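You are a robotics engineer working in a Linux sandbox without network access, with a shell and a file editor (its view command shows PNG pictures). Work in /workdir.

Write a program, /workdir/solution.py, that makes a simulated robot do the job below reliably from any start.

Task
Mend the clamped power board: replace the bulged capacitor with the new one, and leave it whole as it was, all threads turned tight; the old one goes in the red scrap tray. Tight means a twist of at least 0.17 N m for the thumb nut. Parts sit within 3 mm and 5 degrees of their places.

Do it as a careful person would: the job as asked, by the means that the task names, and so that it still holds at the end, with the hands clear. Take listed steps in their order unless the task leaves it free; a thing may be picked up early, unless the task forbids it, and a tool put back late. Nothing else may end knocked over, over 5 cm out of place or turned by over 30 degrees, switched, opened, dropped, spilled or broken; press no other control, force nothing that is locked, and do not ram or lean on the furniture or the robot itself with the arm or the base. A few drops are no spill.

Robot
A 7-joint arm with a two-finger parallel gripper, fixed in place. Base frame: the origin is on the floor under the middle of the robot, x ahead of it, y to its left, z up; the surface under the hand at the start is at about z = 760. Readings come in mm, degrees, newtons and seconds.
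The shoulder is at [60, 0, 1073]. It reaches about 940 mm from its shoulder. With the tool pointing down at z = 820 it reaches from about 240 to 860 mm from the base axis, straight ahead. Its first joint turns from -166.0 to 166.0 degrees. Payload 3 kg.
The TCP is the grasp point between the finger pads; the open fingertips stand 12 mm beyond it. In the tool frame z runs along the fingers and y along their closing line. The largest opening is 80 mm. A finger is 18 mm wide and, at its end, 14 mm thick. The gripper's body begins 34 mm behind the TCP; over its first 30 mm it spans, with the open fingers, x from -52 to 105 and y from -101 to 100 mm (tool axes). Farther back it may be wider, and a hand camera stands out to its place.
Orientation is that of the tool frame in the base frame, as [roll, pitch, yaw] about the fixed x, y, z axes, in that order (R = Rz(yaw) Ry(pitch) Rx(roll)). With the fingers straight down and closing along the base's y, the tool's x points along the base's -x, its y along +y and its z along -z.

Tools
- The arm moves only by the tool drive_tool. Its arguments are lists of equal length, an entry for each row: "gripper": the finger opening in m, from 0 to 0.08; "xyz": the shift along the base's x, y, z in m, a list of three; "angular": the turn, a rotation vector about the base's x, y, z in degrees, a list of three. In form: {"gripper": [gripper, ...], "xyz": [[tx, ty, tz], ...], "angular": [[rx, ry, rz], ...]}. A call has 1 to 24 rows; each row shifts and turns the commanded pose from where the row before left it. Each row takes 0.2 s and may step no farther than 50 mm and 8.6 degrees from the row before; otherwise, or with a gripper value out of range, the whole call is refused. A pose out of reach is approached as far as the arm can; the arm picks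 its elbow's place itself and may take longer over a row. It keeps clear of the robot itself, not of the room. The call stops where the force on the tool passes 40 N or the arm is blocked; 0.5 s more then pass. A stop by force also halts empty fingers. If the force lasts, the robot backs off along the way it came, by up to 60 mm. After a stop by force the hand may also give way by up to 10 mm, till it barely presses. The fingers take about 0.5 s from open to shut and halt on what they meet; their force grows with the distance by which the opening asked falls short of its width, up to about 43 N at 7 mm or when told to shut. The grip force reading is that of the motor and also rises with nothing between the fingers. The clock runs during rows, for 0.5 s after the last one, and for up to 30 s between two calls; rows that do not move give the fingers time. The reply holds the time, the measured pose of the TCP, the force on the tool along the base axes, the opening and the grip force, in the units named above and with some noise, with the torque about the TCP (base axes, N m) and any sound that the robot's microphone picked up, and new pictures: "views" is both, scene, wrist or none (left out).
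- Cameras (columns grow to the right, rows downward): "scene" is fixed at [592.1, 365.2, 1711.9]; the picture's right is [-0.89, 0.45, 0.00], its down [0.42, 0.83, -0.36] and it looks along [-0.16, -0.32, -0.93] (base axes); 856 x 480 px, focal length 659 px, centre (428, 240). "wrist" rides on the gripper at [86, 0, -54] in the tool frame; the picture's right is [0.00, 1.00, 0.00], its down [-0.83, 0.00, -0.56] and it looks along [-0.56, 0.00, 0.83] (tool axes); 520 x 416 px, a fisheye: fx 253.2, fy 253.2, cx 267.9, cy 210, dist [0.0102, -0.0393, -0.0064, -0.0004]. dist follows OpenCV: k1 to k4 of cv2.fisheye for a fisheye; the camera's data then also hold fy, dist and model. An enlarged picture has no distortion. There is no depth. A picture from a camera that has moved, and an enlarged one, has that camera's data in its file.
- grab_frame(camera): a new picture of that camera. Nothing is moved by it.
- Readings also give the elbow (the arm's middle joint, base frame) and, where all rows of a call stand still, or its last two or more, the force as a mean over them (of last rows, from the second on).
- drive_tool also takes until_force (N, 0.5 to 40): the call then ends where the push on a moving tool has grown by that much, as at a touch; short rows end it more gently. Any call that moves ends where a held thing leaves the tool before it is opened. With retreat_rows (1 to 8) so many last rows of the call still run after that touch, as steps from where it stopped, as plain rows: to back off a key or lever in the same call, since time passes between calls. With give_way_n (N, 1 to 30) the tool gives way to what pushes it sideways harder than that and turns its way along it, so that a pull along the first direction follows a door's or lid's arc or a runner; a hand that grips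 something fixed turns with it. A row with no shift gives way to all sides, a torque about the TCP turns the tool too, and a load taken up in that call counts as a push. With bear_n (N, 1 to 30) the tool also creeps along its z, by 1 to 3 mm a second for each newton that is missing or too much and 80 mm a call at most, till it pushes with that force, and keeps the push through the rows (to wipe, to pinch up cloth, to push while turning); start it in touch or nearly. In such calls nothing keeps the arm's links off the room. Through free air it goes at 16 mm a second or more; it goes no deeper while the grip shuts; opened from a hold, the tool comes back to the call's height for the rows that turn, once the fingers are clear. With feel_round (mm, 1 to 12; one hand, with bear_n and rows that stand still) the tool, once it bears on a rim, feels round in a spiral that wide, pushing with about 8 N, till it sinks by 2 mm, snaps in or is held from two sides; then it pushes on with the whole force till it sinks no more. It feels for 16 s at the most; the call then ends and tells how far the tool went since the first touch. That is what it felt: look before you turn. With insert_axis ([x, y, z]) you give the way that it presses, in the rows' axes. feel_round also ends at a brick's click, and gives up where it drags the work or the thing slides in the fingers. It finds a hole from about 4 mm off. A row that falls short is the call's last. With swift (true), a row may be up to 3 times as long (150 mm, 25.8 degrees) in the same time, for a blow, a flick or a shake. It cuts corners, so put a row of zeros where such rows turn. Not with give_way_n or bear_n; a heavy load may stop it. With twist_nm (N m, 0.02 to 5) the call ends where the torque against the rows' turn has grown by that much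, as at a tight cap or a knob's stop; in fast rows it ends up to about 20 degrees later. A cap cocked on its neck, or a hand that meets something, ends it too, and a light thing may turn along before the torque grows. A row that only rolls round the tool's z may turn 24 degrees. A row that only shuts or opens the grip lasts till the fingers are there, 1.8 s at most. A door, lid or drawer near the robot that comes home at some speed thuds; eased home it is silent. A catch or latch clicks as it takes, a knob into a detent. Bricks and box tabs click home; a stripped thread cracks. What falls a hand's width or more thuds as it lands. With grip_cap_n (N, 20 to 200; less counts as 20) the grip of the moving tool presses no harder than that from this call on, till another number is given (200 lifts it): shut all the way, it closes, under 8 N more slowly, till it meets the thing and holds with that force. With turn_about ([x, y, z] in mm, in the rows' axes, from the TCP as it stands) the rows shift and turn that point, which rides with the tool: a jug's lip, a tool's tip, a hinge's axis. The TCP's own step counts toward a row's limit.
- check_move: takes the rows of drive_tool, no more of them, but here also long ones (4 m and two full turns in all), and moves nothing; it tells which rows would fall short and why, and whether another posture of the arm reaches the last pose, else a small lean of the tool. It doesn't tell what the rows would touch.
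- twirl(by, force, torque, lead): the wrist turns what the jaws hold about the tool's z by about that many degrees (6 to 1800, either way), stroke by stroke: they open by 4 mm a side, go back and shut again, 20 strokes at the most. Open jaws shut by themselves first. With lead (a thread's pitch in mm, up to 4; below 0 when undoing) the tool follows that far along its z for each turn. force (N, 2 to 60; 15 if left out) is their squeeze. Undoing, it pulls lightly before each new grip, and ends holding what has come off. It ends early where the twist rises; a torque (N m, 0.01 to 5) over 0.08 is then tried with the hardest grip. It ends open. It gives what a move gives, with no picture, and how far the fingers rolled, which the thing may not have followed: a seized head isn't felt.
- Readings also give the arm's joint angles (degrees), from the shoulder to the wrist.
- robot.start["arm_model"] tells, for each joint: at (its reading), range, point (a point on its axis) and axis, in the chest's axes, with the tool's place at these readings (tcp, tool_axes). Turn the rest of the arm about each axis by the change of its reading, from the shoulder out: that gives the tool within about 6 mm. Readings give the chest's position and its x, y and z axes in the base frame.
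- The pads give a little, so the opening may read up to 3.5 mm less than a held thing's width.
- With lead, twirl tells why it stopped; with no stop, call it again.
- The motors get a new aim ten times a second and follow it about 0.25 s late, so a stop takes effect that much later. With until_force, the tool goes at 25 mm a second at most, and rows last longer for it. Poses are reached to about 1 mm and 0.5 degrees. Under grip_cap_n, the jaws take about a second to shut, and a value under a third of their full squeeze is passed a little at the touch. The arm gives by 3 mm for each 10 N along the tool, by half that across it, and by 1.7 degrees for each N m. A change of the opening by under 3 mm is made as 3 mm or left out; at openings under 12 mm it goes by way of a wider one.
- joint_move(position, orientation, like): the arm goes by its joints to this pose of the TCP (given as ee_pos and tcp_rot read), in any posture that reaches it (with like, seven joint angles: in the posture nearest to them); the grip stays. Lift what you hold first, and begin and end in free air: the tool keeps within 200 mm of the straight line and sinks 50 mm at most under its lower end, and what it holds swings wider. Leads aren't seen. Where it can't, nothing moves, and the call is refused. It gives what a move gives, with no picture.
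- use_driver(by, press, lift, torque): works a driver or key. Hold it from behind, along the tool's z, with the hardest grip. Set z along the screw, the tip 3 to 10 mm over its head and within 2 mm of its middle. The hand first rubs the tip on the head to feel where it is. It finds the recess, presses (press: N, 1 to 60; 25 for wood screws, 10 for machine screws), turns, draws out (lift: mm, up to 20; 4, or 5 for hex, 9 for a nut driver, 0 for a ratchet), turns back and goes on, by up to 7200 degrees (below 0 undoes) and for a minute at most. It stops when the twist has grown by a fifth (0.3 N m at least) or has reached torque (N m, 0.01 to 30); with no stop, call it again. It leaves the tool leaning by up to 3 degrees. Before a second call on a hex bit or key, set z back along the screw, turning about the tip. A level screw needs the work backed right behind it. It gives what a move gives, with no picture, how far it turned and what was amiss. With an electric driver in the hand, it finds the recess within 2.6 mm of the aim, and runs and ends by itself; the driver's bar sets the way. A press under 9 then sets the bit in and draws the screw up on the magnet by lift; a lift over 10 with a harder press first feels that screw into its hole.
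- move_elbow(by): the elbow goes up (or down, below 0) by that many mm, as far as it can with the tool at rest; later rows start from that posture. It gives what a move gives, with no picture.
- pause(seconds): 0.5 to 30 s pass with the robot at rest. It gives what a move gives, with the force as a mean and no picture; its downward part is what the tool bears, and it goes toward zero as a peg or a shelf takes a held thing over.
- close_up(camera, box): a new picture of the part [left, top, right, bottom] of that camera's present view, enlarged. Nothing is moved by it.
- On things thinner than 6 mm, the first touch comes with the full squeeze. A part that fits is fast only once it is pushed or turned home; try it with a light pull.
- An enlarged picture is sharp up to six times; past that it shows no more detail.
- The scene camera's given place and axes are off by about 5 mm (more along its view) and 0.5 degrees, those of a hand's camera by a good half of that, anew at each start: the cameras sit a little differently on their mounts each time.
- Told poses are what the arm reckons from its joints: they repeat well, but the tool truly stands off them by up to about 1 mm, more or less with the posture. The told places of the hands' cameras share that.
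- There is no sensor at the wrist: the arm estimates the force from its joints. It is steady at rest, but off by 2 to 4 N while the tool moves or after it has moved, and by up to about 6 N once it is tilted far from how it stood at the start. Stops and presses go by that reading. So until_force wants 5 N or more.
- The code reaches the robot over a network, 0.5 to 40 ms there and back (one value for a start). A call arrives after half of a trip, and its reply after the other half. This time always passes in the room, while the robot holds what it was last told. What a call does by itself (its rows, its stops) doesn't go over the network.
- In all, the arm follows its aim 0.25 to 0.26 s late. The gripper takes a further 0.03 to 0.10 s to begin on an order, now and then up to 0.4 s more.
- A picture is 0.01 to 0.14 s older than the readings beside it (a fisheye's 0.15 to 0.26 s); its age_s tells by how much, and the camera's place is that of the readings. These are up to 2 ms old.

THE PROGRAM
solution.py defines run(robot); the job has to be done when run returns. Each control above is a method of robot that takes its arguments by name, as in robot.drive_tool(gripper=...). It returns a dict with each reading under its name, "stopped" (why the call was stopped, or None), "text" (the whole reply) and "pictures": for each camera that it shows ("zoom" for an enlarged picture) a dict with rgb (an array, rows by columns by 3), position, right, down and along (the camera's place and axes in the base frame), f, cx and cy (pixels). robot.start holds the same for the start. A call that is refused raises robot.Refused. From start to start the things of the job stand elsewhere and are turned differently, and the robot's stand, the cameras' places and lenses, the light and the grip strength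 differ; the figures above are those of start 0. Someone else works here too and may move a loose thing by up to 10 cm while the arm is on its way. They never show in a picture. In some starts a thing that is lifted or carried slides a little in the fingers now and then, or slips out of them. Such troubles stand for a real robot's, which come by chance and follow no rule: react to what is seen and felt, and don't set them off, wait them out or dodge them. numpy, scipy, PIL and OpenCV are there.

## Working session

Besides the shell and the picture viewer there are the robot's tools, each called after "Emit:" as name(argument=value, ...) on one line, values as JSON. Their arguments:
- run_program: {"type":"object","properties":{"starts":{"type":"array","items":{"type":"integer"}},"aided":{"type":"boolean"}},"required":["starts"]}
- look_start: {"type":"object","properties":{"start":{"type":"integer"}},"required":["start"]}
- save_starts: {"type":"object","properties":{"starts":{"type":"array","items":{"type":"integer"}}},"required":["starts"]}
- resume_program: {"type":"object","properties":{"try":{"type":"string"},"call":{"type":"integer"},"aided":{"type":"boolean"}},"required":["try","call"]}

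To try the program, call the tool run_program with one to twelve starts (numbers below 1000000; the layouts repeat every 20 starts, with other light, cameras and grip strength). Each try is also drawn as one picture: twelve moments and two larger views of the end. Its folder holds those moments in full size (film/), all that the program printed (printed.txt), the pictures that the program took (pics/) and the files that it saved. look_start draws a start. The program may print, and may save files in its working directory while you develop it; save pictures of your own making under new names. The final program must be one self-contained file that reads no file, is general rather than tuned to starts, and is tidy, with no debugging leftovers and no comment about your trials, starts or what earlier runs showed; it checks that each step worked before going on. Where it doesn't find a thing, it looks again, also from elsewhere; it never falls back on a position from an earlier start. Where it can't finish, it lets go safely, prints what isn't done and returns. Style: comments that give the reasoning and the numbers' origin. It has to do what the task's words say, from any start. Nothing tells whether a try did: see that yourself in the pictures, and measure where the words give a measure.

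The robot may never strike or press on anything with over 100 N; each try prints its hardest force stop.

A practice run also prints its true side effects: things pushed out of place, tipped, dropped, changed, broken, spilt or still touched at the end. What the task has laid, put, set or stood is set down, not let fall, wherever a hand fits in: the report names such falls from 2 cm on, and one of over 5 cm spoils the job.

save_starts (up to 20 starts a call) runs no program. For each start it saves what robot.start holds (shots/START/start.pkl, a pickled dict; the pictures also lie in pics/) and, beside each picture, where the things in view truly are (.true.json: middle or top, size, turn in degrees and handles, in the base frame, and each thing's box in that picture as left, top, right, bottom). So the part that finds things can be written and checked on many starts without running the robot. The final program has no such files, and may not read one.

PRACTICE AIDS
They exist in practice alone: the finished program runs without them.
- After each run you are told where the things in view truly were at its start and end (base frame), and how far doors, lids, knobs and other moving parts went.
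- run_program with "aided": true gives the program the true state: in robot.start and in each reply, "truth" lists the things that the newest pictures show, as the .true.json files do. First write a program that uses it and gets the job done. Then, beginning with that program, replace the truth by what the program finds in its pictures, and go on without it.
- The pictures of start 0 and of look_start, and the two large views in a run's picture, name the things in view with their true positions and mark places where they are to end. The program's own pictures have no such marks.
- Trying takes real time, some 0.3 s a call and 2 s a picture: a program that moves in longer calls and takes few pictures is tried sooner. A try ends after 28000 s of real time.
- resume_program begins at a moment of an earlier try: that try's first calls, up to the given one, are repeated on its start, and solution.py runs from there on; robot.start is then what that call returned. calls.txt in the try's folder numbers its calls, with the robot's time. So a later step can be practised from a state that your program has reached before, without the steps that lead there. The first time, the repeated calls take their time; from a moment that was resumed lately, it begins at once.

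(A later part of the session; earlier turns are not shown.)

```bash
cd /workdir; cat src/e_bench.py src/f_arm.py
```

```text
# ---------------------------------------------------------------- parts, and room for the hand

class Trouble(Exception):
    """A step didn't work out."""


class Solid:
    """A box, or a cylinder along z, given by two corners in a frame."""

    def __init__(self, frame, low, high, cylinder=False):
        self.into = (frame * Pose(np.add(low, high) / 2)).inverse()
        self.half, self.cylinder = np.subtract(high, low) / 2, cylinder

    def gaps(self, points):
        """Each point's distance from it; below 0 inside."""
        local = np.abs(self.into(points))
        if self.cylinder:
            local[..., 0], local[..., 1] = np.hypot(local[..., 0], local[..., 1]), 0.0
        out = local - self.half
        return np.linalg.norm(np.maximum(out, 0), axis=-1) + np.minimum(out.max(axis=-1), 0)


def post(frame, x, radius, top):
    return Solid(frame, (x - radius, -radius, 0), (x + radius, radius, top), cylinder=True)


# The hand in the tool frame. The task gives its outer bounds; the rest is measured in pictures.
HAND = np.vstack([grid(np.linspace(-20, 20, 7), np.linspace(-101, 101, 31), (-34,)),            # body
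                  grid((-31, 31), np.linspace(-101, 101, 21), (-55, -80, -110)),
                  grid((-53, -46, -39), np.linspace(-16, 16, 5), (-47, -65, -83)),              # a box behind it
                  grid(np.linspace(30, 98, 11), np.linspace(-15, 15, 5), (-50,)),               # camera
                  grid((108.5,), np.linspace(-15, 15, 5), (-67,)),
                  ring(60, (-110,), 24), ring(90, (-160,), 24), ring(100, (-200, -240), 24)])   # wrist


def hand_points(opening):
    """Points on the hand with the fingers so far open."""
    side = opening / 2
    fingers = [grid((-9, -3, 3, 9), np.outer((-1, 1), side + np.array(out)).ravel(), zs)
               for out, zs in (((0, 7, 14), (TIP, 3, -6)), ((20,), (-15,)), ((27,), (-24,)))]
    return np.vstack([*fingers, HAND])


# A way to take a part: the tool in the part's frame, the width between the pads, and what it is
# good for: "fitting" (straight from above), "raising" (a lying capacitor) or just "moving".
Hold = namedtuple("Hold", "tool width cost use")


class Part:
    """A loose part. In the fitting hold the fingertips reach depth past its middle. Other holds
    may be slid along it. pose is where it was last seen or left, home where it belongs."""

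    def __init__(self, name, shape, size, depth, slides, pins=0.0):
        self.name, self.shape, self.depth, self.slides = name, shape, depth, slides
        length, self.width, self.height = size
        self.round, self.two_faced = length == self.width, not pins
        self.low = np.array([-length / 2, -self.width / 2, -self.height - pins])
        self.high = np.array([length / 2, self.width / 2, 0.0])
        self.middle = (self.low + self.high) / 2
        if self.round:
            self.points = np.vstack([ring(length / 2, (0, -self.height)), ring(6, self.low[2:], 4)])
        else:
            self.points = grid(np.linspace(-length, length, 30) / 2, (self.low[1], self.high[1]), (0, -self.height))
        self.pose = self.home = self.spot = self.hold = self.in_hand = None
        self.mounted, self.lost = True, False

    def solid(self, pose):
        return Solid(pose, self.low, self.high, self.round)

    def laid(self, R, place):
        """Its pose with the attitude R, its middle over place and its lowest point at place's height."""
        return Pose([*(place - R @ self.middle)[:2], place[2] - (self.points @ R[2]).min()], R)

    def overturned(self, pose):
        """The same body with its ends swapped."""
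        return pose * Pose((0, 0, -self.height), OVER)

    def named_anew(self, pose):
        """Of all the frames that describe the same body, the one that the holds are made for:
        top face up, y level if it lies on its side, and else x as near to its old way as can be."""
        if self.two_faced and pose.tilt > 90:
            pose = self.overturned(pose)
        z = pose.R[:, 2]
        if not self.round:
            return pose * upright((0, 0, 0), 180 * (pose.R[:, 0] @ self.pose.R[:, 0] < 0))
        y = unit(np.cross(UP, z) if 45 < pose.tilt < 135 else np.cross(z, self.home.R[:, 0]))
        return Pose(pose.p, np.column_stack([np.cross(y, z), y, z]))

    def attitudes(self, yaw):
        """Ways in which it may have come to rest: on a face, on its side, or propped up."""
        if not self.round:
            return [turned("xyz", (roll, pitch, yaw + turn))
                    for roll, pitch, turn in product((0, 90), (0, 8, -8, 16, -16), (0, 4, -4))]
        lying = [(90, turn) for turn in range(0, 180 if self.two_faced else 360, 15)]
        propped = [(25, turn) for turn in range(0, 360, 60)]
        return [turned("yz", angles) for angles in [(0, yaw)] + [(180, yaw)] * (not self.two_faced) + lying + propped]

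    def holds(self, pose):
        """The holds at this pose in which the hand comes from above and the fingers close about level."""
        # A capacitor's body has 14 flats; the pads go on two of them.
        spins = np.arange(14) * 360 / 14 if self.round else (0, 180)
        sides = [(turned("z", spin), self.width, 2 * abs(np.sin(np.radians(spin)))) for spin in spins]
        sides += [(turned("x", roll), -self.low[2], 0 if self.two_faced else 12) for roll in (90, -90)]
        for (R, width, cost), pitch in product(sides, range(-180, 180, 15)):
            R = R @ turned("y", pitch) @ OVER
            across, down = pose.R[2] @ R[:, 1], -pose.R[2] @ R[:, 2]
            if abs(across) > 0.45 or down < 0.8:
                continue
            for slide, depth in product(self.slides, (7.0, 4.5, 1.5)):
                # A lying cylinder would squirt out of fingertips that barely pass its middle.
                if self.round and depth < 4 and 45 < pose.tilt < 135:
                    continue
                use = "moving"
                if width == self.width and pitch == 0 and depth == self.depth and not any(slide):
                    use = "fitting"
                elif width == self.width and pitch == -60 and depth == 4.5 and slide[2] > 0:
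                    use = "raising"
                tool = Pose(self.middle + slide, R) * Pose((0, 0, depth - TIP))
                yield Hold(tool, width, cost + 30 * (1 - down) + 0.1 * np.linalg.norm(slide) - 0.5 * depth, use)


class Bench:
    """What is known of the things on the table."""

    def __init__(self):
        # Taken at these depths, a nut or the bar leaves the fingertips 2.5 mm over the table,
        # and a capacitor in its socket leaves the gripper's body 7 mm over the studs.
        cap, ends = (CAP_WIDTH, CAP_WIDTH, CAP_HEIGHT), grid((0,), (0,), (0, 10, -8))
        self.nuts = [Part("thumb nut", nut_shape, (NUT_WIDTH, NUT_WIDTH, NUT_HEIGHT), 4.5, np.zeros((1, 3)))
                     for _ in range(2)]
        self.bar = Part("bar", bar_shape, (BAR_LENGTH, BAR_WIDTH, BAR_HEIGHT), 1.5, grid(np.arange(-40, 41, 10), (0,)))
        self.old = Part("bulged capacitor", cap_shape, cap, 1.5, ends, PIN_LENGTH)
        self.new = Part("new capacitor", cap_shape, cap, 1.5, ends, PIN_LENGTH)
        self.new.mounted = False
        self.parts = [*self.nuts, self.bar, self.old, self.new]
        self.board = self.holder = self.tray = self.tray_sides = self.plan = self.wood = None
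        self.fixed = []

    def solids(self, but=None):
        """All that stands on the table, but for one part."""
        if self.board is None:
            return []
        solids = [Solid(self.board, (x0, y0, 0), (x1, y1, top)) for x0, x1, y0, y1, top in FIXTURES]
        solids += [post(self.board, x, 5.0, STUD_TOP) for x in (-STUD_X, STUD_X)] + self.fixed
        solids += [part.solid(part.pose) for part in self.parts if part is not but and part.pose and not part.lost]
        if self.holder:
            solids += [Solid(self.holder, (-33, -33, 0), (33, 33, HOLDER_TOP))]
        if self.tray:
            x, y = self.tray_sides / 2
            walls = [(-x, -y, x, 8 - y), (-x, y - 8, x, y), (-x, -y, 8 - x, y), (x - 8, -y, x, y)]
            solids += [Solid(self.tray, (x0, y0, 0), (x1, y1, TRAY_RIM)) for x0, y0, x1, y1 in walls]
            solids += [Solid(self.tray, (-x, -y, 0), (x, y, TRAY_FLOOR))]
        return solids

    @staticmethod
    def gaps(points, solids):
        return np.min([points[..., 2] - TABLE] + [solid.gaps(points) for solid in solids], axis=0)

    def room(self, tool, opening, solids):
        """The room round the open hand, counted up to 10 mm; -inf if it would touch on its way in.
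        The fingertips are meant to come close to what a part lies on, so they only have to clear."""
        points = hand_points(opening)
        gaps = self.gaps(tool(points), solids)
        if gaps.min() < 1.5 or self.gaps(tool(points - (0, 0, 25)), solids).min() < 1.5:
            return -np.inf
        return min(10.0, gaps[points[:, 2] < TIP].min())

    def over_board(self, part):
        x0, x1, y0, y1, _ = FIXTURES[0]
        return Solid(self.board, (x0, y0, 0), (x1, y1, 200)).gaps(part.pose(part.points)).min() < 10

    def in_tray(self, part):
        local = self.tray.inverse()(part.pose(part.points))
        return np.all(np.abs(local[:, :2]) < self.tray_sides / 2) and local[:, 2].min() < TRAY_FLOOR + 6

    def free_space(self, part):
        """A function that tells, for points on the table, how far the bare wood reaches round them."""
        plan = self.plan
        others = self.solids(part) + [other.solid(other.spot) for other in self.parts if other.spot and other is not part]
        free = cv2.distanceTransform(np.pad(self.wood, 1).astype(np.uint8), cv2.DIST_L2, 5)[1:-1, 1:-1] * plan.cell
        free = np.minimum(free, np.min([solid.gaps(plan.points + UP * 4) for solid in others], axis=0))

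        def at(points):
            cells = np.round((points - plan.points[0, 0])[..., :2] / plan.cell).astype(int).clip(0, len(free) - 1)
            return free[cells[..., 1], cells[..., 0]]
        return at


# ---------------------------------------------------------------- the arm

class Arm:
    """Moves, grips and looks. Each move starts from the measured pose, so errors don't add up."""

    def __init__(self, robot):
        self.robot, self.reply = robot, robot.start
        model = robot.start["arm_model"]
        self.first_axis, self.mid_roll = np.array(model["point"][0]), np.mean(model["range"][-1])
        self.opening = min(80.0, robot.start["width"])
        self.held = None
        self.still = True
        self.lens = View(robot.start["pictures"]["wrist"])
        self.mount = self.pose.inverse() * self.lens.told
        self.mount_error = np.zeros(6)

    @property
    def pose(self):
        return Pose(self.reply["ee_pos"], turned("xyz", self.reply["tcp_rot"]))

    def turn_to(self, goal):
        """The turn about the vertical that leads to goal, and how far the last joint is from the
        middle of its range there. That joint takes up the turn against the arm's swing, and as
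        its range is under a full turn, only one way round will do."""
        now = self.pose
        swing = wrap(bearing(goal.p - self.first_axis) - bearing(now.p - self.first_axis))
        unturned = self.reply["joint angles"][-1] + swing - self.mid_roll
        roll = wrap(unturned - heading_of(goal) + heading_of(now))
        return unturned - roll, abs(roll)

    def strain(self, goal):
        """A cost for coming near the last joint's ends (164 degrees from the middle), or for a
        wrist (210 mm up the tool) that is close to the robot's body or far out."""
        roll, radius = self.turn_to(goal)[1], np.hypot(*goal((0, 0, -210))[:2])
        return 0.005 * roll + 0.25 * max(0, roll - 120) + 0.1 * max(0, 380 - radius, radius - 750)

    def path(self, start, goal, step):
        """Poses along a straight line, no more than step mm or a quarter as many degrees apart."""
        turn = self.turn_to(goal)[0]
        lean = Rotation.from_matrix(turned("z", -turn) @ goal.R @ start.R.T).as_rotvec(degrees=True)
        n = int(max(np.linalg.norm(goal.p - start.p), 4 * (abs(turn) + np.linalg.norm(lean))) / step) + 1
        return [Pose(start.p + t * (goal.p - start.p),
                     turned("z", t * turn) @ Rotation.from_rotvec(t * lean, degrees=True).as_matrix() @ start.R)
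                for t in np.linspace(0, 1, n + 1)]

    def rows(self, poses):
        pairs = list(zip(poses, poses[1:]))
        return {"gripper": [self.opening / 1000] * len(pairs), "xyz": [((b.p - a.p) / 1000).tolist() for a, b in pairs],
                "angular": [Rotation.from_matrix(b.R @ a.R.T).as_rotvec(degrees=True).tolist() for a, b in pairs]}

    def reaches(self, poses):
        return "every row is in reach" in self.robot.check_move(**self.rows([self.pose, *poses]))["text"]

    def note(self, reply):
        self.reply, part = reply, self.held
        # The pads give, so the opening reads up to 3.5 mm less than the held width.
        if part and (reply["width"] < part.hold.width - 5 or "left the tool" in (reply["stopped"] or "")):
            part.pose, part.lost, self.held, self.still = self.pose * part.in_hand, True, None, False
            raise Trouble(f"the {part.name} slipped out of the fingers")

    def drive(self, poses, rest=0, **options):
        """Runs the rows from pose to pose, then rest rows of standing still. True if a touch ended it."""
        self.still = len(poses) == 1 or rest >= 3
        poses = poses + poses[-1:] * rest
        for first in range(0, len(poses) - 1, 24):
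            self.note(self.robot.drive_tool(**self.rows(poses[first:first + 25]), views="none", **options))
            if self.reply["stopped"]:
                self.still = False
                if "until_force" in options:
                    return True
                raise Trouble(f"the arm was stopped ({self.reply['stopped']})")
        return False

    def go(self, goal, step=32.0, rest=0):
        self.drive(self.path(self.pose, goal, step), rest)
        if np.linalg.norm(self.pose.p - goal.p) > 6:
            raise Trouble("a pose was out of reach")

    def settle(self, goal):
        """Goes to goal and trims away what friction in the joints leaves over."""
        for _ in range(3):
            self.go(goal, 20.0, rest=3)
            miss = goal.inverse()(self.pose.p)
            if np.hypot(*miss[:2]) < 0.4 and goal.gap_to(self.pose)[1] < 0.4:
                break

    def shift(self, by, step=10.0, **options):
        """A straight move that leaves the rest of the aim as it is."""
        return self.drive([Pose(p) for p in np.linspace(0 * by, by, int(np.linalg.norm(by) / step) + 2)], **options)

    def feel_to(self, point, past=0.0, force=6.0, way=-UP):
        """Goes along way until it bears on something, or to past mm beyond point.
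        Gives how far short of point it ended."""
        short = (point - self.pose.p) @ way
        for _ in range(3):
            before = self.reply["wrist_force"] @ way
            touched = self.shift(way * (short + past), 4.0 if short > 40 else 2.0, until_force=force)
            short = (point - self.pose.p) @ way
            # The force is an estimate that jumps in motion; a true touch at the wrong place holds.
            if not touched or short < 1.5 or before - self.reply["wrist_force"] @ way > 0.6 * force:
                break
        return short

    def grip(self, opening, **options):
        self.opening = opening
        self.drive([Pose()], rest=2, **options)

    def twirl(self, **options):
        """Gives why it stopped and how far the fingers rolled."""
        self.still = False
        self.note(self.robot.twirl(**options))
        return self.reply["stopped"] or "", abs(self.reply.get("fingers rolled", 0.0))

    def steady(self):
        # A picture is a quarter second old, and the arm needs about a second to come to rest.
        if not self.still:
            self.drive([Pose()], rest=2)

    def look(self):
        self.steady()
        return View(self.robot.grab_frame(camera="wrist")["pictures"]["wrist"], self.mount_error)

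    def look_at(self, point, radius):
        """A close-up of a ball of this radius round point."""
        self.steady()
        self.lens.camera = (self.pose * self.mount).nudged(self.mount_error)
        size = np.array(self.lens.rgb.shape[1::-1])
        # Past sixfold there is no more detail.
        half = np.clip(radius * self.lens.focal[0] / np.linalg.norm(point - self.lens.camera.p), size[0] / 12, 200)
        middle = np.clip(self.lens.project(point), half, size - half)
        box = [int(v) for v in (*(middle - half), *(middle + half))]
        return View(self.robot.close_up(camera="wrist", box=box)["pictures"]["zoom"], self.mount_error)
```

```bash
cd /workdir; cat src/g_worker.py
```

```text
# ---------------------------------------------------------------- handling the parts

class Worker:
    """Finds, takes and sets down the parts, wherever and however they lie."""

    CROSSING = 100.0    # with its lowest point this far over the table, the hand clears the nuts
    HIGH = 265.0        # and at this height the cabinet
    PLAY = 9.0          # the fingers open this much wider than what they take

    def __init__(self, robot):
        self.robot, self.arm, self.bench = robot, Arm(robot), Bench()
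        self.overviews = []

    # ------------------------------------------------------------ getting about

    def way_to(self, goal):
        """The ends of a free way across, to be reached by going straight up and left straight down."""
        arm, part = self.arm, self.arm.held
        points = np.vstack([hand_points(arm.opening)] + ([part.in_hand(part.points)] if part else []))
        solids = self.bench.solids(part)
        for floor in (self.CROSSING, self.HIGH):
            ends = [p.shifted(UP * max(0, TABLE + floor - p(points)[:, 2].min())) for p in (arm.pose, goal)]
            across = arm.path(*ends, 32.0)
            if self.bench.gaps(np.array([p(points) for p in across[1:]]), solids).min() > 5:
                return ends if arm.reaches([*across[::3], ends[1], goal]) else None
        return None

    def travel(self, choices):
        """Goes to the cheapest goal that can be reached. A choice is (cost, goal, ...); gives the one taken."""
        arm, refused = self.arm, []
        for choice in sorted(choices, key=lambda c: c[0] + arm.strain(c[1])):
            goal = choice[1]
            if len(refused) > 40 or any(np.all(np.less(goal.gap_to(other), (30, 12))) for other in refused):
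                continue
            way = self.way_to(goal)
            if way is None:
                refused.append(goal)
                continue
            if way[0].p[2] > arm.pose.p[2] + 2:
                arm.shift(way[0].p - arm.pose.p, 25.0)
            arm.go(way[1])
            if way[1].p[2] > goal.p[2] + 2 and arm.feel_to(goal.p, force=10.0) > 4:
                raise Trouble("the hand met something on its way down")
            return choice
        raise Trouble("the hand can't get there")

    def view_from(self, point, heading, swing=180, height=55.0):
        """Brings the camera to point's side toward heading, or up to swing degrees from that."""
        z = max(point[2] + height, TABLE + self.CROSSING + TIP)
        self.travel([(0.04 * (abs(turn) + np.hypot(x, y) + up),
                      hand_at([*point[:2], z + up], heading + turn) * Pose((-x, y, 0)))
                     for turn, x, y, up in product(range(-swing, swing + 1, 30), (0, 45, 90), (0, -60, 60), (0, 50))])

    def overview(self, x=0.0):
        """From here the hand's camera takes in the board and 400 mm of table to each side."""
        board = self.bench.board
        self.view_from(board((x, -15, 0)), board.yaw - 90, swing=30, height=self.HIGH + 15)
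        return self.arm.look()

    def remember(self, x=0.0):
        """Keeps an overview, to tell later what has changed. The tray and the holder are loose too."""
        self.arm.opening = 20.0
        view = self.overview(x)
        self.overviews.append((self.arm.pose, view))
        self.find_vessels(view)
        return view

    def find_vessels(self, view):
        bench = self.bench
        tray = find_reddish(view, bench.board.p, 0.7 * TRAY_RIM, (115, 140))
        holder = find_reddish(view, bench.board.p, HOLDER_TOP, (60, 66))
        bench.tray, bench.tray_sides = tray or (bench.tray, bench.tray_sides)
        bench.holder = holder[0] if holder else bench.holder

    # ------------------------------------------------------------ finding a part

    def measure(self, shape, guess, slack, reach, radius=22.0, under=6.0):
        """Fits shape to a close-up round guess, from which it may be up to reach mm away."""
        view = self.arm.look_at(guess((0, 0, -under)), radius + reach / 2)
        return Fit([view], shape, best_shift(view, shape, guess, reach)[0], slack)

    def picture_of(self, part, pose, margin):
        return self.arm.look_at(pose(part.middle), part.height / 2 + margin) if part.round else self.arm.look()

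    def face(self, part, pose):
        """Looks from the table's front; at the bar, from its side."""
        front = self.bench.board.yaw - 90
        heading = front if part.round else front + wrap(2 * (pose.yaw - 90 - front)) / 2
        self.view_from(pose(part.middle), heading, height=55.0 if part.round else 75.0)

    def is_still_at(self, part, pose):
        """The part's pose if it lies about as expected."""
        self.face(part, pose)
        view = self.picture_of(part, pose, 24.0)
        starts = (pose, best_shift(view, part.shape, pose, 12)[0])
        fit = best_of(Fit([view], part.shape, start, resting(pose, 3, 2, 1, 3)) for start in starts)
        return fit.pose if fit.share > 0.65 else None

    def recognise(self, part, place):
        """The part's pose if it lies near place in any way. Clutter can pass for it from one side,
        so it has to show from others too; that also tells a capacitor's top from its foot."""
        arm, middle = self.arm, place(part.middle)
        self.face(part, place)
        views, starts = [self.picture_of(part, place, 45.0)], []
        sight = middle - views[0].camera.p
        for R, level in product(part.attitudes(place.yaw), range(0, 46 if part.round else 76, 15)):
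            guess = part.laid(R, np.array([*middle[:2], TABLE + level]))
            guess = guess.shifted([*sight[:2] * (guess(part.middle) - middle)[2] / sight[2], 0])
            starts.append(best_shift(views[0], part.shape, guess, 35))
        starts = [pose for pose, _ in sorted(starts, key=lambda start: -start[1])[:30]]
        fits = [Fit(views, part.shape, pose, resting(pose, 4, 8, 10, 10)) for pose in starts]
        fits = sorted((fit for fit in fits if self.could_be(part, fit.pose)), key=lambda fit: -fit.share)[:6]
        if not fits or fits[0].share < 0.45:
            return None
        heading = heading_of(arm.pose)
        for turn in (110, -110):
            try:
                self.view_from(fits[0].pose(part.middle), heading + turn, swing=60)
            except Trouble:
                continue
            views.append(self.picture_of(part, fits[0].pose, 30.0))
        starts = [pose for fit in fits for pose in (fit.pose, part.overturned(fit.pose))]
        fit = best_of(Fit(views, part.shape, pose, resting(pose, 3, 4, 6, 6)) for pose in starts)
        return fit.pose if fit.share > 0.5 and self.could_be(part, fit.pose) else None

    def could_be(self, part, pose):
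        """Not if that would be inside the table, the board or something else that is known."""
        bench = self.bench
        return (bench.gaps(pose(part.middle), bench.solids(part)) > -1 or pose.gap_to(part.home)[0] < 10) \
            and pose(part.points)[:, 2].min() > TABLE - 4

    def places_to_search(self, part):
        """Under where it was last, then wherever the table differs from how it looked before."""
        board = self.bench.board
        level = upright((0, 0, 0), part.pose.yaw).R
        spot = part.pose(part.middle)
        yield part.laid(level, np.array([*spot[:2], TABLE + PCB_TOP * self.bench.over_board(part)]))
        footprint = ring(7, (0,), 8) if part.round else grid(np.linspace(-100, 100, 30), (-2, 2))
        for tool, before in (self.overviews[-1], *self.overviews[:3]):
            self.arm.opening = 20.0
            self.travel([(0, tool)])
            self.arm.settle(tool)
            changes = find_changes(before, self.arm.look(), board, footprint, (0,) if part.round else range(0, 180, 3))
            yield from (part.laid(change.R, change.p - UP * 10) for change in changes[:8])

    def find(self, part):
        self.arm.opening = 60.0
        pose = None if part.lost else self.is_still_at(part, part.pose)
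        if pose is None:
            part.lost, tried = True, []
            for place in self.places_to_search(part):
                if any(np.all(np.less(place.gap_to(other), (15, 8 if not part.round else 999))) for other in tried):
                    continue
                tried.append(place)
                self.arm.opening = 60.0
                try:
                    pose = self.recognise(part, place)
                except Trouble:
                    continue
                if pose:
                    break
            else:
                raise Trouble(f"the {part.name} isn't to be found")
        part.pose, part.lost = part.named_anew(pose), False
        if part is self.bench.new and part.pose.tilt < 45:
            self.find_stripe(part)

    def find_stripe(self, cap):
        """Goes round an upright capacitor until its stripe shows."""
        for side in (-90, 0, 180, 90, -135, -45, 45, 135):
            self.view_from(cap.pose.p, cap.pose.yaw + side, swing=30)
            view = self.picture_of(cap, cap.pose, 8.0)
            near = bearing(cap.pose.inverse()(view.camera.p))
            fits = [Fit([view], keyed_cap_shape, cap.pose * upright((0, 0, 0), near + 90 + spin), (1, 1, 0.5, 0.5, 0.5, 5))
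                    for spin in range(-40, 41, 5)]
            fit = max(fits, key=lambda f: f.shares.get("stripe", 0) + f.share)
            # A glint has edges too, but only the stripe is grey all across: far greener than the blue sleeve.
            stripe, beside = (np.median(view.colours(fit.pose(np.array(
                [polar(12.43, a - 90, z) for a in angles for z in range(-25, -4, 3)])))[0][:, 1])
                for angles in (range(-14, 15, 4), (-34, -29, -24, 24, 29, 34)))
            if fit.shares.get("stripe", 0) > 0.6 and stripe > 1.25 * beside:
                cap.pose = fit.pose
                return
        raise Trouble("the capacitor's stripe isn't to be seen")

    # ------------------------------------------------------------ taking and setting down

    def refit(self, part, guess, slack, others):
        """Measures a part that lies in or just under the fingers. If it doesn't show clearly at
        guess, the fit is begun again from the other poses."""
        shape = keyed_cap_shape if part is self.bench.new and part.hold.use == "fitting" else part.shape
        views = [self.picture_of(part, guess, 16.0)]
        fit = Fit(views, shape, guess, slack)
        if fit.share < 0.75:
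            fit = best_of([fit] + [Fit(views, shape, pose, slack) for pose in others])
        if not part.round:
            # The wide picture places the bar roughly, close-ups of its two holes finely.
            views += [self.arm.look_at(fit.pose((x, 0, 0)), 16.0) for x in (-STUD_X, STUD_X)]
            fit = Fit(views, shape, fit.pose, slack)
        return best_of([fit])

    def take(self, part):
        """Takes the part in the fitting hold if there is room for that, else as best it can."""
        arm, bench = self.arm, self.bench
        solids, choices = bench.solids(part), []
        bonus = {"fitting": 20, "raising": 12 * (part is bench.new), "moving": 0}
        wishes = [(hold.cost - bonus[hold.use] + 8 * (play < self.PLAY), hold, play)
                  for hold, play in product(part.holds(part.pose), (self.PLAY, 4.0))]
        for cost, hold, play in sorted(wishes, key=lambda wish: wish[0]):
            tool = part.pose * hold.tool
            room = bench.room(tool, hold.width + play, solids) if len(choices) < 80 else -np.inf
            if room > 0:
                choices.append((cost - room, tool * Pose((0, 0, -32)), hold, play))
        if not choices:
            raise Trouble(f"there is no room for the fingers at the {part.name}")
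        arm.opening = 40.0
        _, _, part.hold, play = self.travel(choices)
        arm.opening = part.hold.width + play
        if not part.mounted:
            # A last look from close by, as it may have been moved while the hand was on its way.
            around = [part.pose.shifted(by) for by in grid((-3, -1.5, 0, 1.5, 3), (-3, -1.5, 0, 1.5, 3))]
            fit = self.refit(part, part.pose, resting(part.pose, 2, 0.5, 0.3, 1), around)
            if fit.share < 0.35:
                raise Trouble(f"the {part.name} isn't where it was a moment ago")
            part.pose = fit.pose
        part.mounted = False
        tool = part.pose * part.hold.tool
        arm.settle(tool * Pose((0, 0, -28)))
        if arm.feel_to(tool.p, force=8.0, way=tool.R[:, 2]) > 3:
            raise Trouble(f"the fingers landed on something at the {part.name}")
        self.lift(part)

    def lift(self, part):
        """Shuts the fingers on the part, checks its width, and draws it out of its place."""
        arm = self.arm
        # Pins bear what it takes to press them home, but needn't bear the full grip.
        arm.grip(0.0, grip_cap_n=200 if part.two_faced or part.hold.width == part.width else 20)
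        if not -4 < arm.reply["width"] - part.hold.width < 2:
            arm.grip(part.hold.width + self.PLAY)
            raise Trouble(f"the fingers missed the {part.name}")
        # Shutting centres it between the pads.
        part.in_hand = arm.pose.inverse() * part.pose
        part.in_hand.p[1] -= part.in_hand(part.middle)[1]
        arm.held = part
        # A capacitor leaves its socket at some 13 N; what takes much more is caught.
        if arm.shift(UP * 22, 3.0, until_force=30):
            self.release(part)
            raise Trouble(f"the {part.name} is stuck")

    def release(self, part):
        arm = self.arm
        part.pose, arm.held = arm.pose * part.in_hand, None
        arm.grip(part.hold.width + 3)
        arm.grip(part.hold.width + self.PLAY)
        arm.shift(-30 * arm.pose.R[:, 2])

    def check_hold(self, part):
        """Measures how the part sits in the fingers now. It may have slid or tipped between the pads."""
        arm = self.arm
        arm.steady()
        slid = [(arm.pose * Pose((x, 0, 0), turned("y", pitch)) * part.in_hand).shifted(-UP * sunk)
                for sunk, x, pitch in product(np.arange(-1.5, 13, 1.5), (0, -3, 3), (0, -5, 5))]
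        fit = self.refit(part, arm.pose * part.in_hand, (3, 3, 3, 2, 2, 2) if part.round else (3, 1, 3, 0.5, 2, 0.5), slid)
        if fit.share < 0.5:
            raise Trouble(f"the {part.name} doesn't show in the fingers as it should")
        part.in_hand = arm.pose.inverse() * fit.pose
        # Past this the hand would have to lean into its neighbours.
        if part.in_hand.gap_to(part.hold.tool.inverse())[1] > 8:
            raise Trouble(f"the {part.name} has tipped too far in the fingers")

    def seats_for(self, part, poses, over):
        """Choices for bringing the held part over one of these poses."""
        solids, choices = self.bench.solids(part), []
        for cost, pose in poses:
            tool = pose * part.in_hand.inverse()
            room = self.bench.room(tool.shifted(UP * 2), part.hold.width + self.PLAY, solids)
            if room > 0:
                choices.append((cost - room, over(tool), pose))
        return choices

    def lower_into(self, part, seat, depth, force=5.0):
        """Lowers the held part into a fit that is depth mm deep. The fits have about 1.2 mm of
        play each way, so if it rests on the rim, it is tried again a little to each side."""
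        arm = self.arm
        self.check_hold(part)
        for offset in ((0, 0), (0, 0), (1, 0), (-1, 0), (0, 1), (0, -1), (1, 1), (-1, -1)):
            arm.go((seat * part.in_hand.inverse()).shifted(UP * (depth + 12)), 15.0)
            self.check_hold(part)
            tool = seat * Pose((*offset, 0)) * part.in_hand.inverse()
            arm.settle(tool.shifted(UP * (depth + 3)))
            # The arm gives by up to 0.4 mm for each newton.
            if arm.feel_to(tool.p, past=1 + 0.5 * force, force=force) < min(2.5, 0.6 * depth):
                return
            arm.shift(UP * 8, 4.0)
        raise Trouble(f"the {part.name} doesn't go in")

    def spots_for(self, part):
        """Poses on the bare table where the part could lie as it lay before, each with a cost."""
        bench, R = self.bench, levelled(part.pose.R)
        free, solids = bench.free_space(part), bench.solids(part)
        places = bench.board(grid(np.arange(-300, 381, 20), np.arange(-120, 161, 5)))
        raising = [h for h in part.holds(Pose(R=R)) if h.use == "raising" and part is bench.new]
        for heading in range(0, 360, 45):
            turn = wrap(bench.board.yaw + heading - heading_of(Pose(R=R) * part.in_hand.inverse()))
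            shape = part.laid(turned("z", turn) @ R, np.zeros(3))
            space = free(places[:, None] + shape(part.points)).min(axis=1)
            costs = 0.02 * np.linalg.norm(places - part.pose(part.middle), axis=1) - 0.3 * np.minimum(space, 36)
            ranking = costs + 0.1 * np.maximum(0, 380 - np.hypot(*places.T[:2]))
            for i in [i for i in np.argsort(ranking) if space[i] > 15][:120:4]:
                pose, cost = shape.shifted(places[i]), costs[i] + 0.01 * abs(turn)
                if raising:
                    # It is to be taken again from there, with the hand leaning.
                    tool = pose * min(raising, key=lambda h: h.cost).tool
                    cost += 2 * self.arm.strain(tool) - bench.room(tool, part.width + self.PLAY, solids)
                if cost < np.inf:
                    yield cost, pose

    def set_down(self, part, poses):
        """Sets the held part down at the best of these poses."""
        arm = self.arm
        pose = self.travel(self.seats_for(part, poses, lambda tool: tool.shifted(UP * 20)))[2]
        # It may have slid down in the fingers by a centimetre.
        if arm.feel_to((pose * part.in_hand.inverse()).p, past=8.0) > 14:
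            self.bench.fixed.append(part.solid(pose))
            raise Trouble(f"the {part.name} landed on something")
        self.release(part)

    def park(self, part):
        """Gets the held part out of the hand: the new capacitor upright in its holder if the hold
        allows that, anything else on the table."""
        bench = self.bench
        if part is bench.new:
            top = bench.holder.p + UP * CAP_TOP_IN_HOLDER
            # The camera sees past the capacitor to the holder only while the hand stands back.
            choices = self.seats_for(part, [(0, upright(top, yaw)) for yaw in range(0, 360, 15)],
                                     lambda tool: (tool * Pose((0, 0, -60))).shifted(UP * 25))
            if choices:
                seat = self.travel(choices)[2]
                recess = self.measure(recess_shape, upright(bench.holder.p + UP * HOLDER_TOP), (2, 2, 1, 0, 0, 0), 15)
                if recess.share > 0.4:
                    top = recess.pose.p + UP * (CAP_TOP_IN_HOLDER - HOLDER_TOP)
                    self.lower_into(part, Pose(top, seat.R), HOLDER_TOP + CAP_HEIGHT + PIN_LENGTH - CAP_TOP_IN_HOLDER)
                    self.release(part)
                    return
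        self.set_down(part, self.spots_for(part))

    def tip_over(self, part):
        """A nut or bar on its edge, or a capacitor on its head, is tipped over with a fingertip
        if it stands on the table with room round it. Gives whether that was done."""
        arm, bench, corners = self.arm, self.bench, part.pose(part.points)
        if part.pose.tilt < (45 if part.two_faced else 135) or corners[:, 2].min() > TABLE + 3:
            return False
        free, solids, middle = bench.free_space(part), bench.solids(part), part.pose(part.middle)
        tall, thick = (part.width, part.height) if part.two_faced else (part.height, part.width)
        choices = []
        for way in (bearing(part.pose.R[:, 2]) + np.array([0, 180]) if part.two_faced else range(0, 360, 45)):
            # It goes over once its top has moved by 0.6 of its height. A finger is 14 mm thick.
            push = polar(0.7 * tall + 9, way, 0)
            start = np.array([*middle[:2], TABLE + 0.8 * tall + TIP]) - polar(thick / 2 + 14 + 5, way, 0)
            space = free(corners + polar(tall + 5, way, 0)).min()
            for tool in (hand_at(start, way + side) for side in (90, -90)):
                room = min(bench.room(tool.shifted(by), 0.0, solids) for by in (0 * push, push))
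                if room > 0 and space > 5:
                    choices.append((-room - 0.2 * min(space, 40), tool, push))
        if choices:
            arm.opening = 0.0
            arm.shift(self.travel(choices)[2], 2.0, until_force=8)
            arm.shift(UP * 30)
            part.lost = True
        return bool(choices)
```

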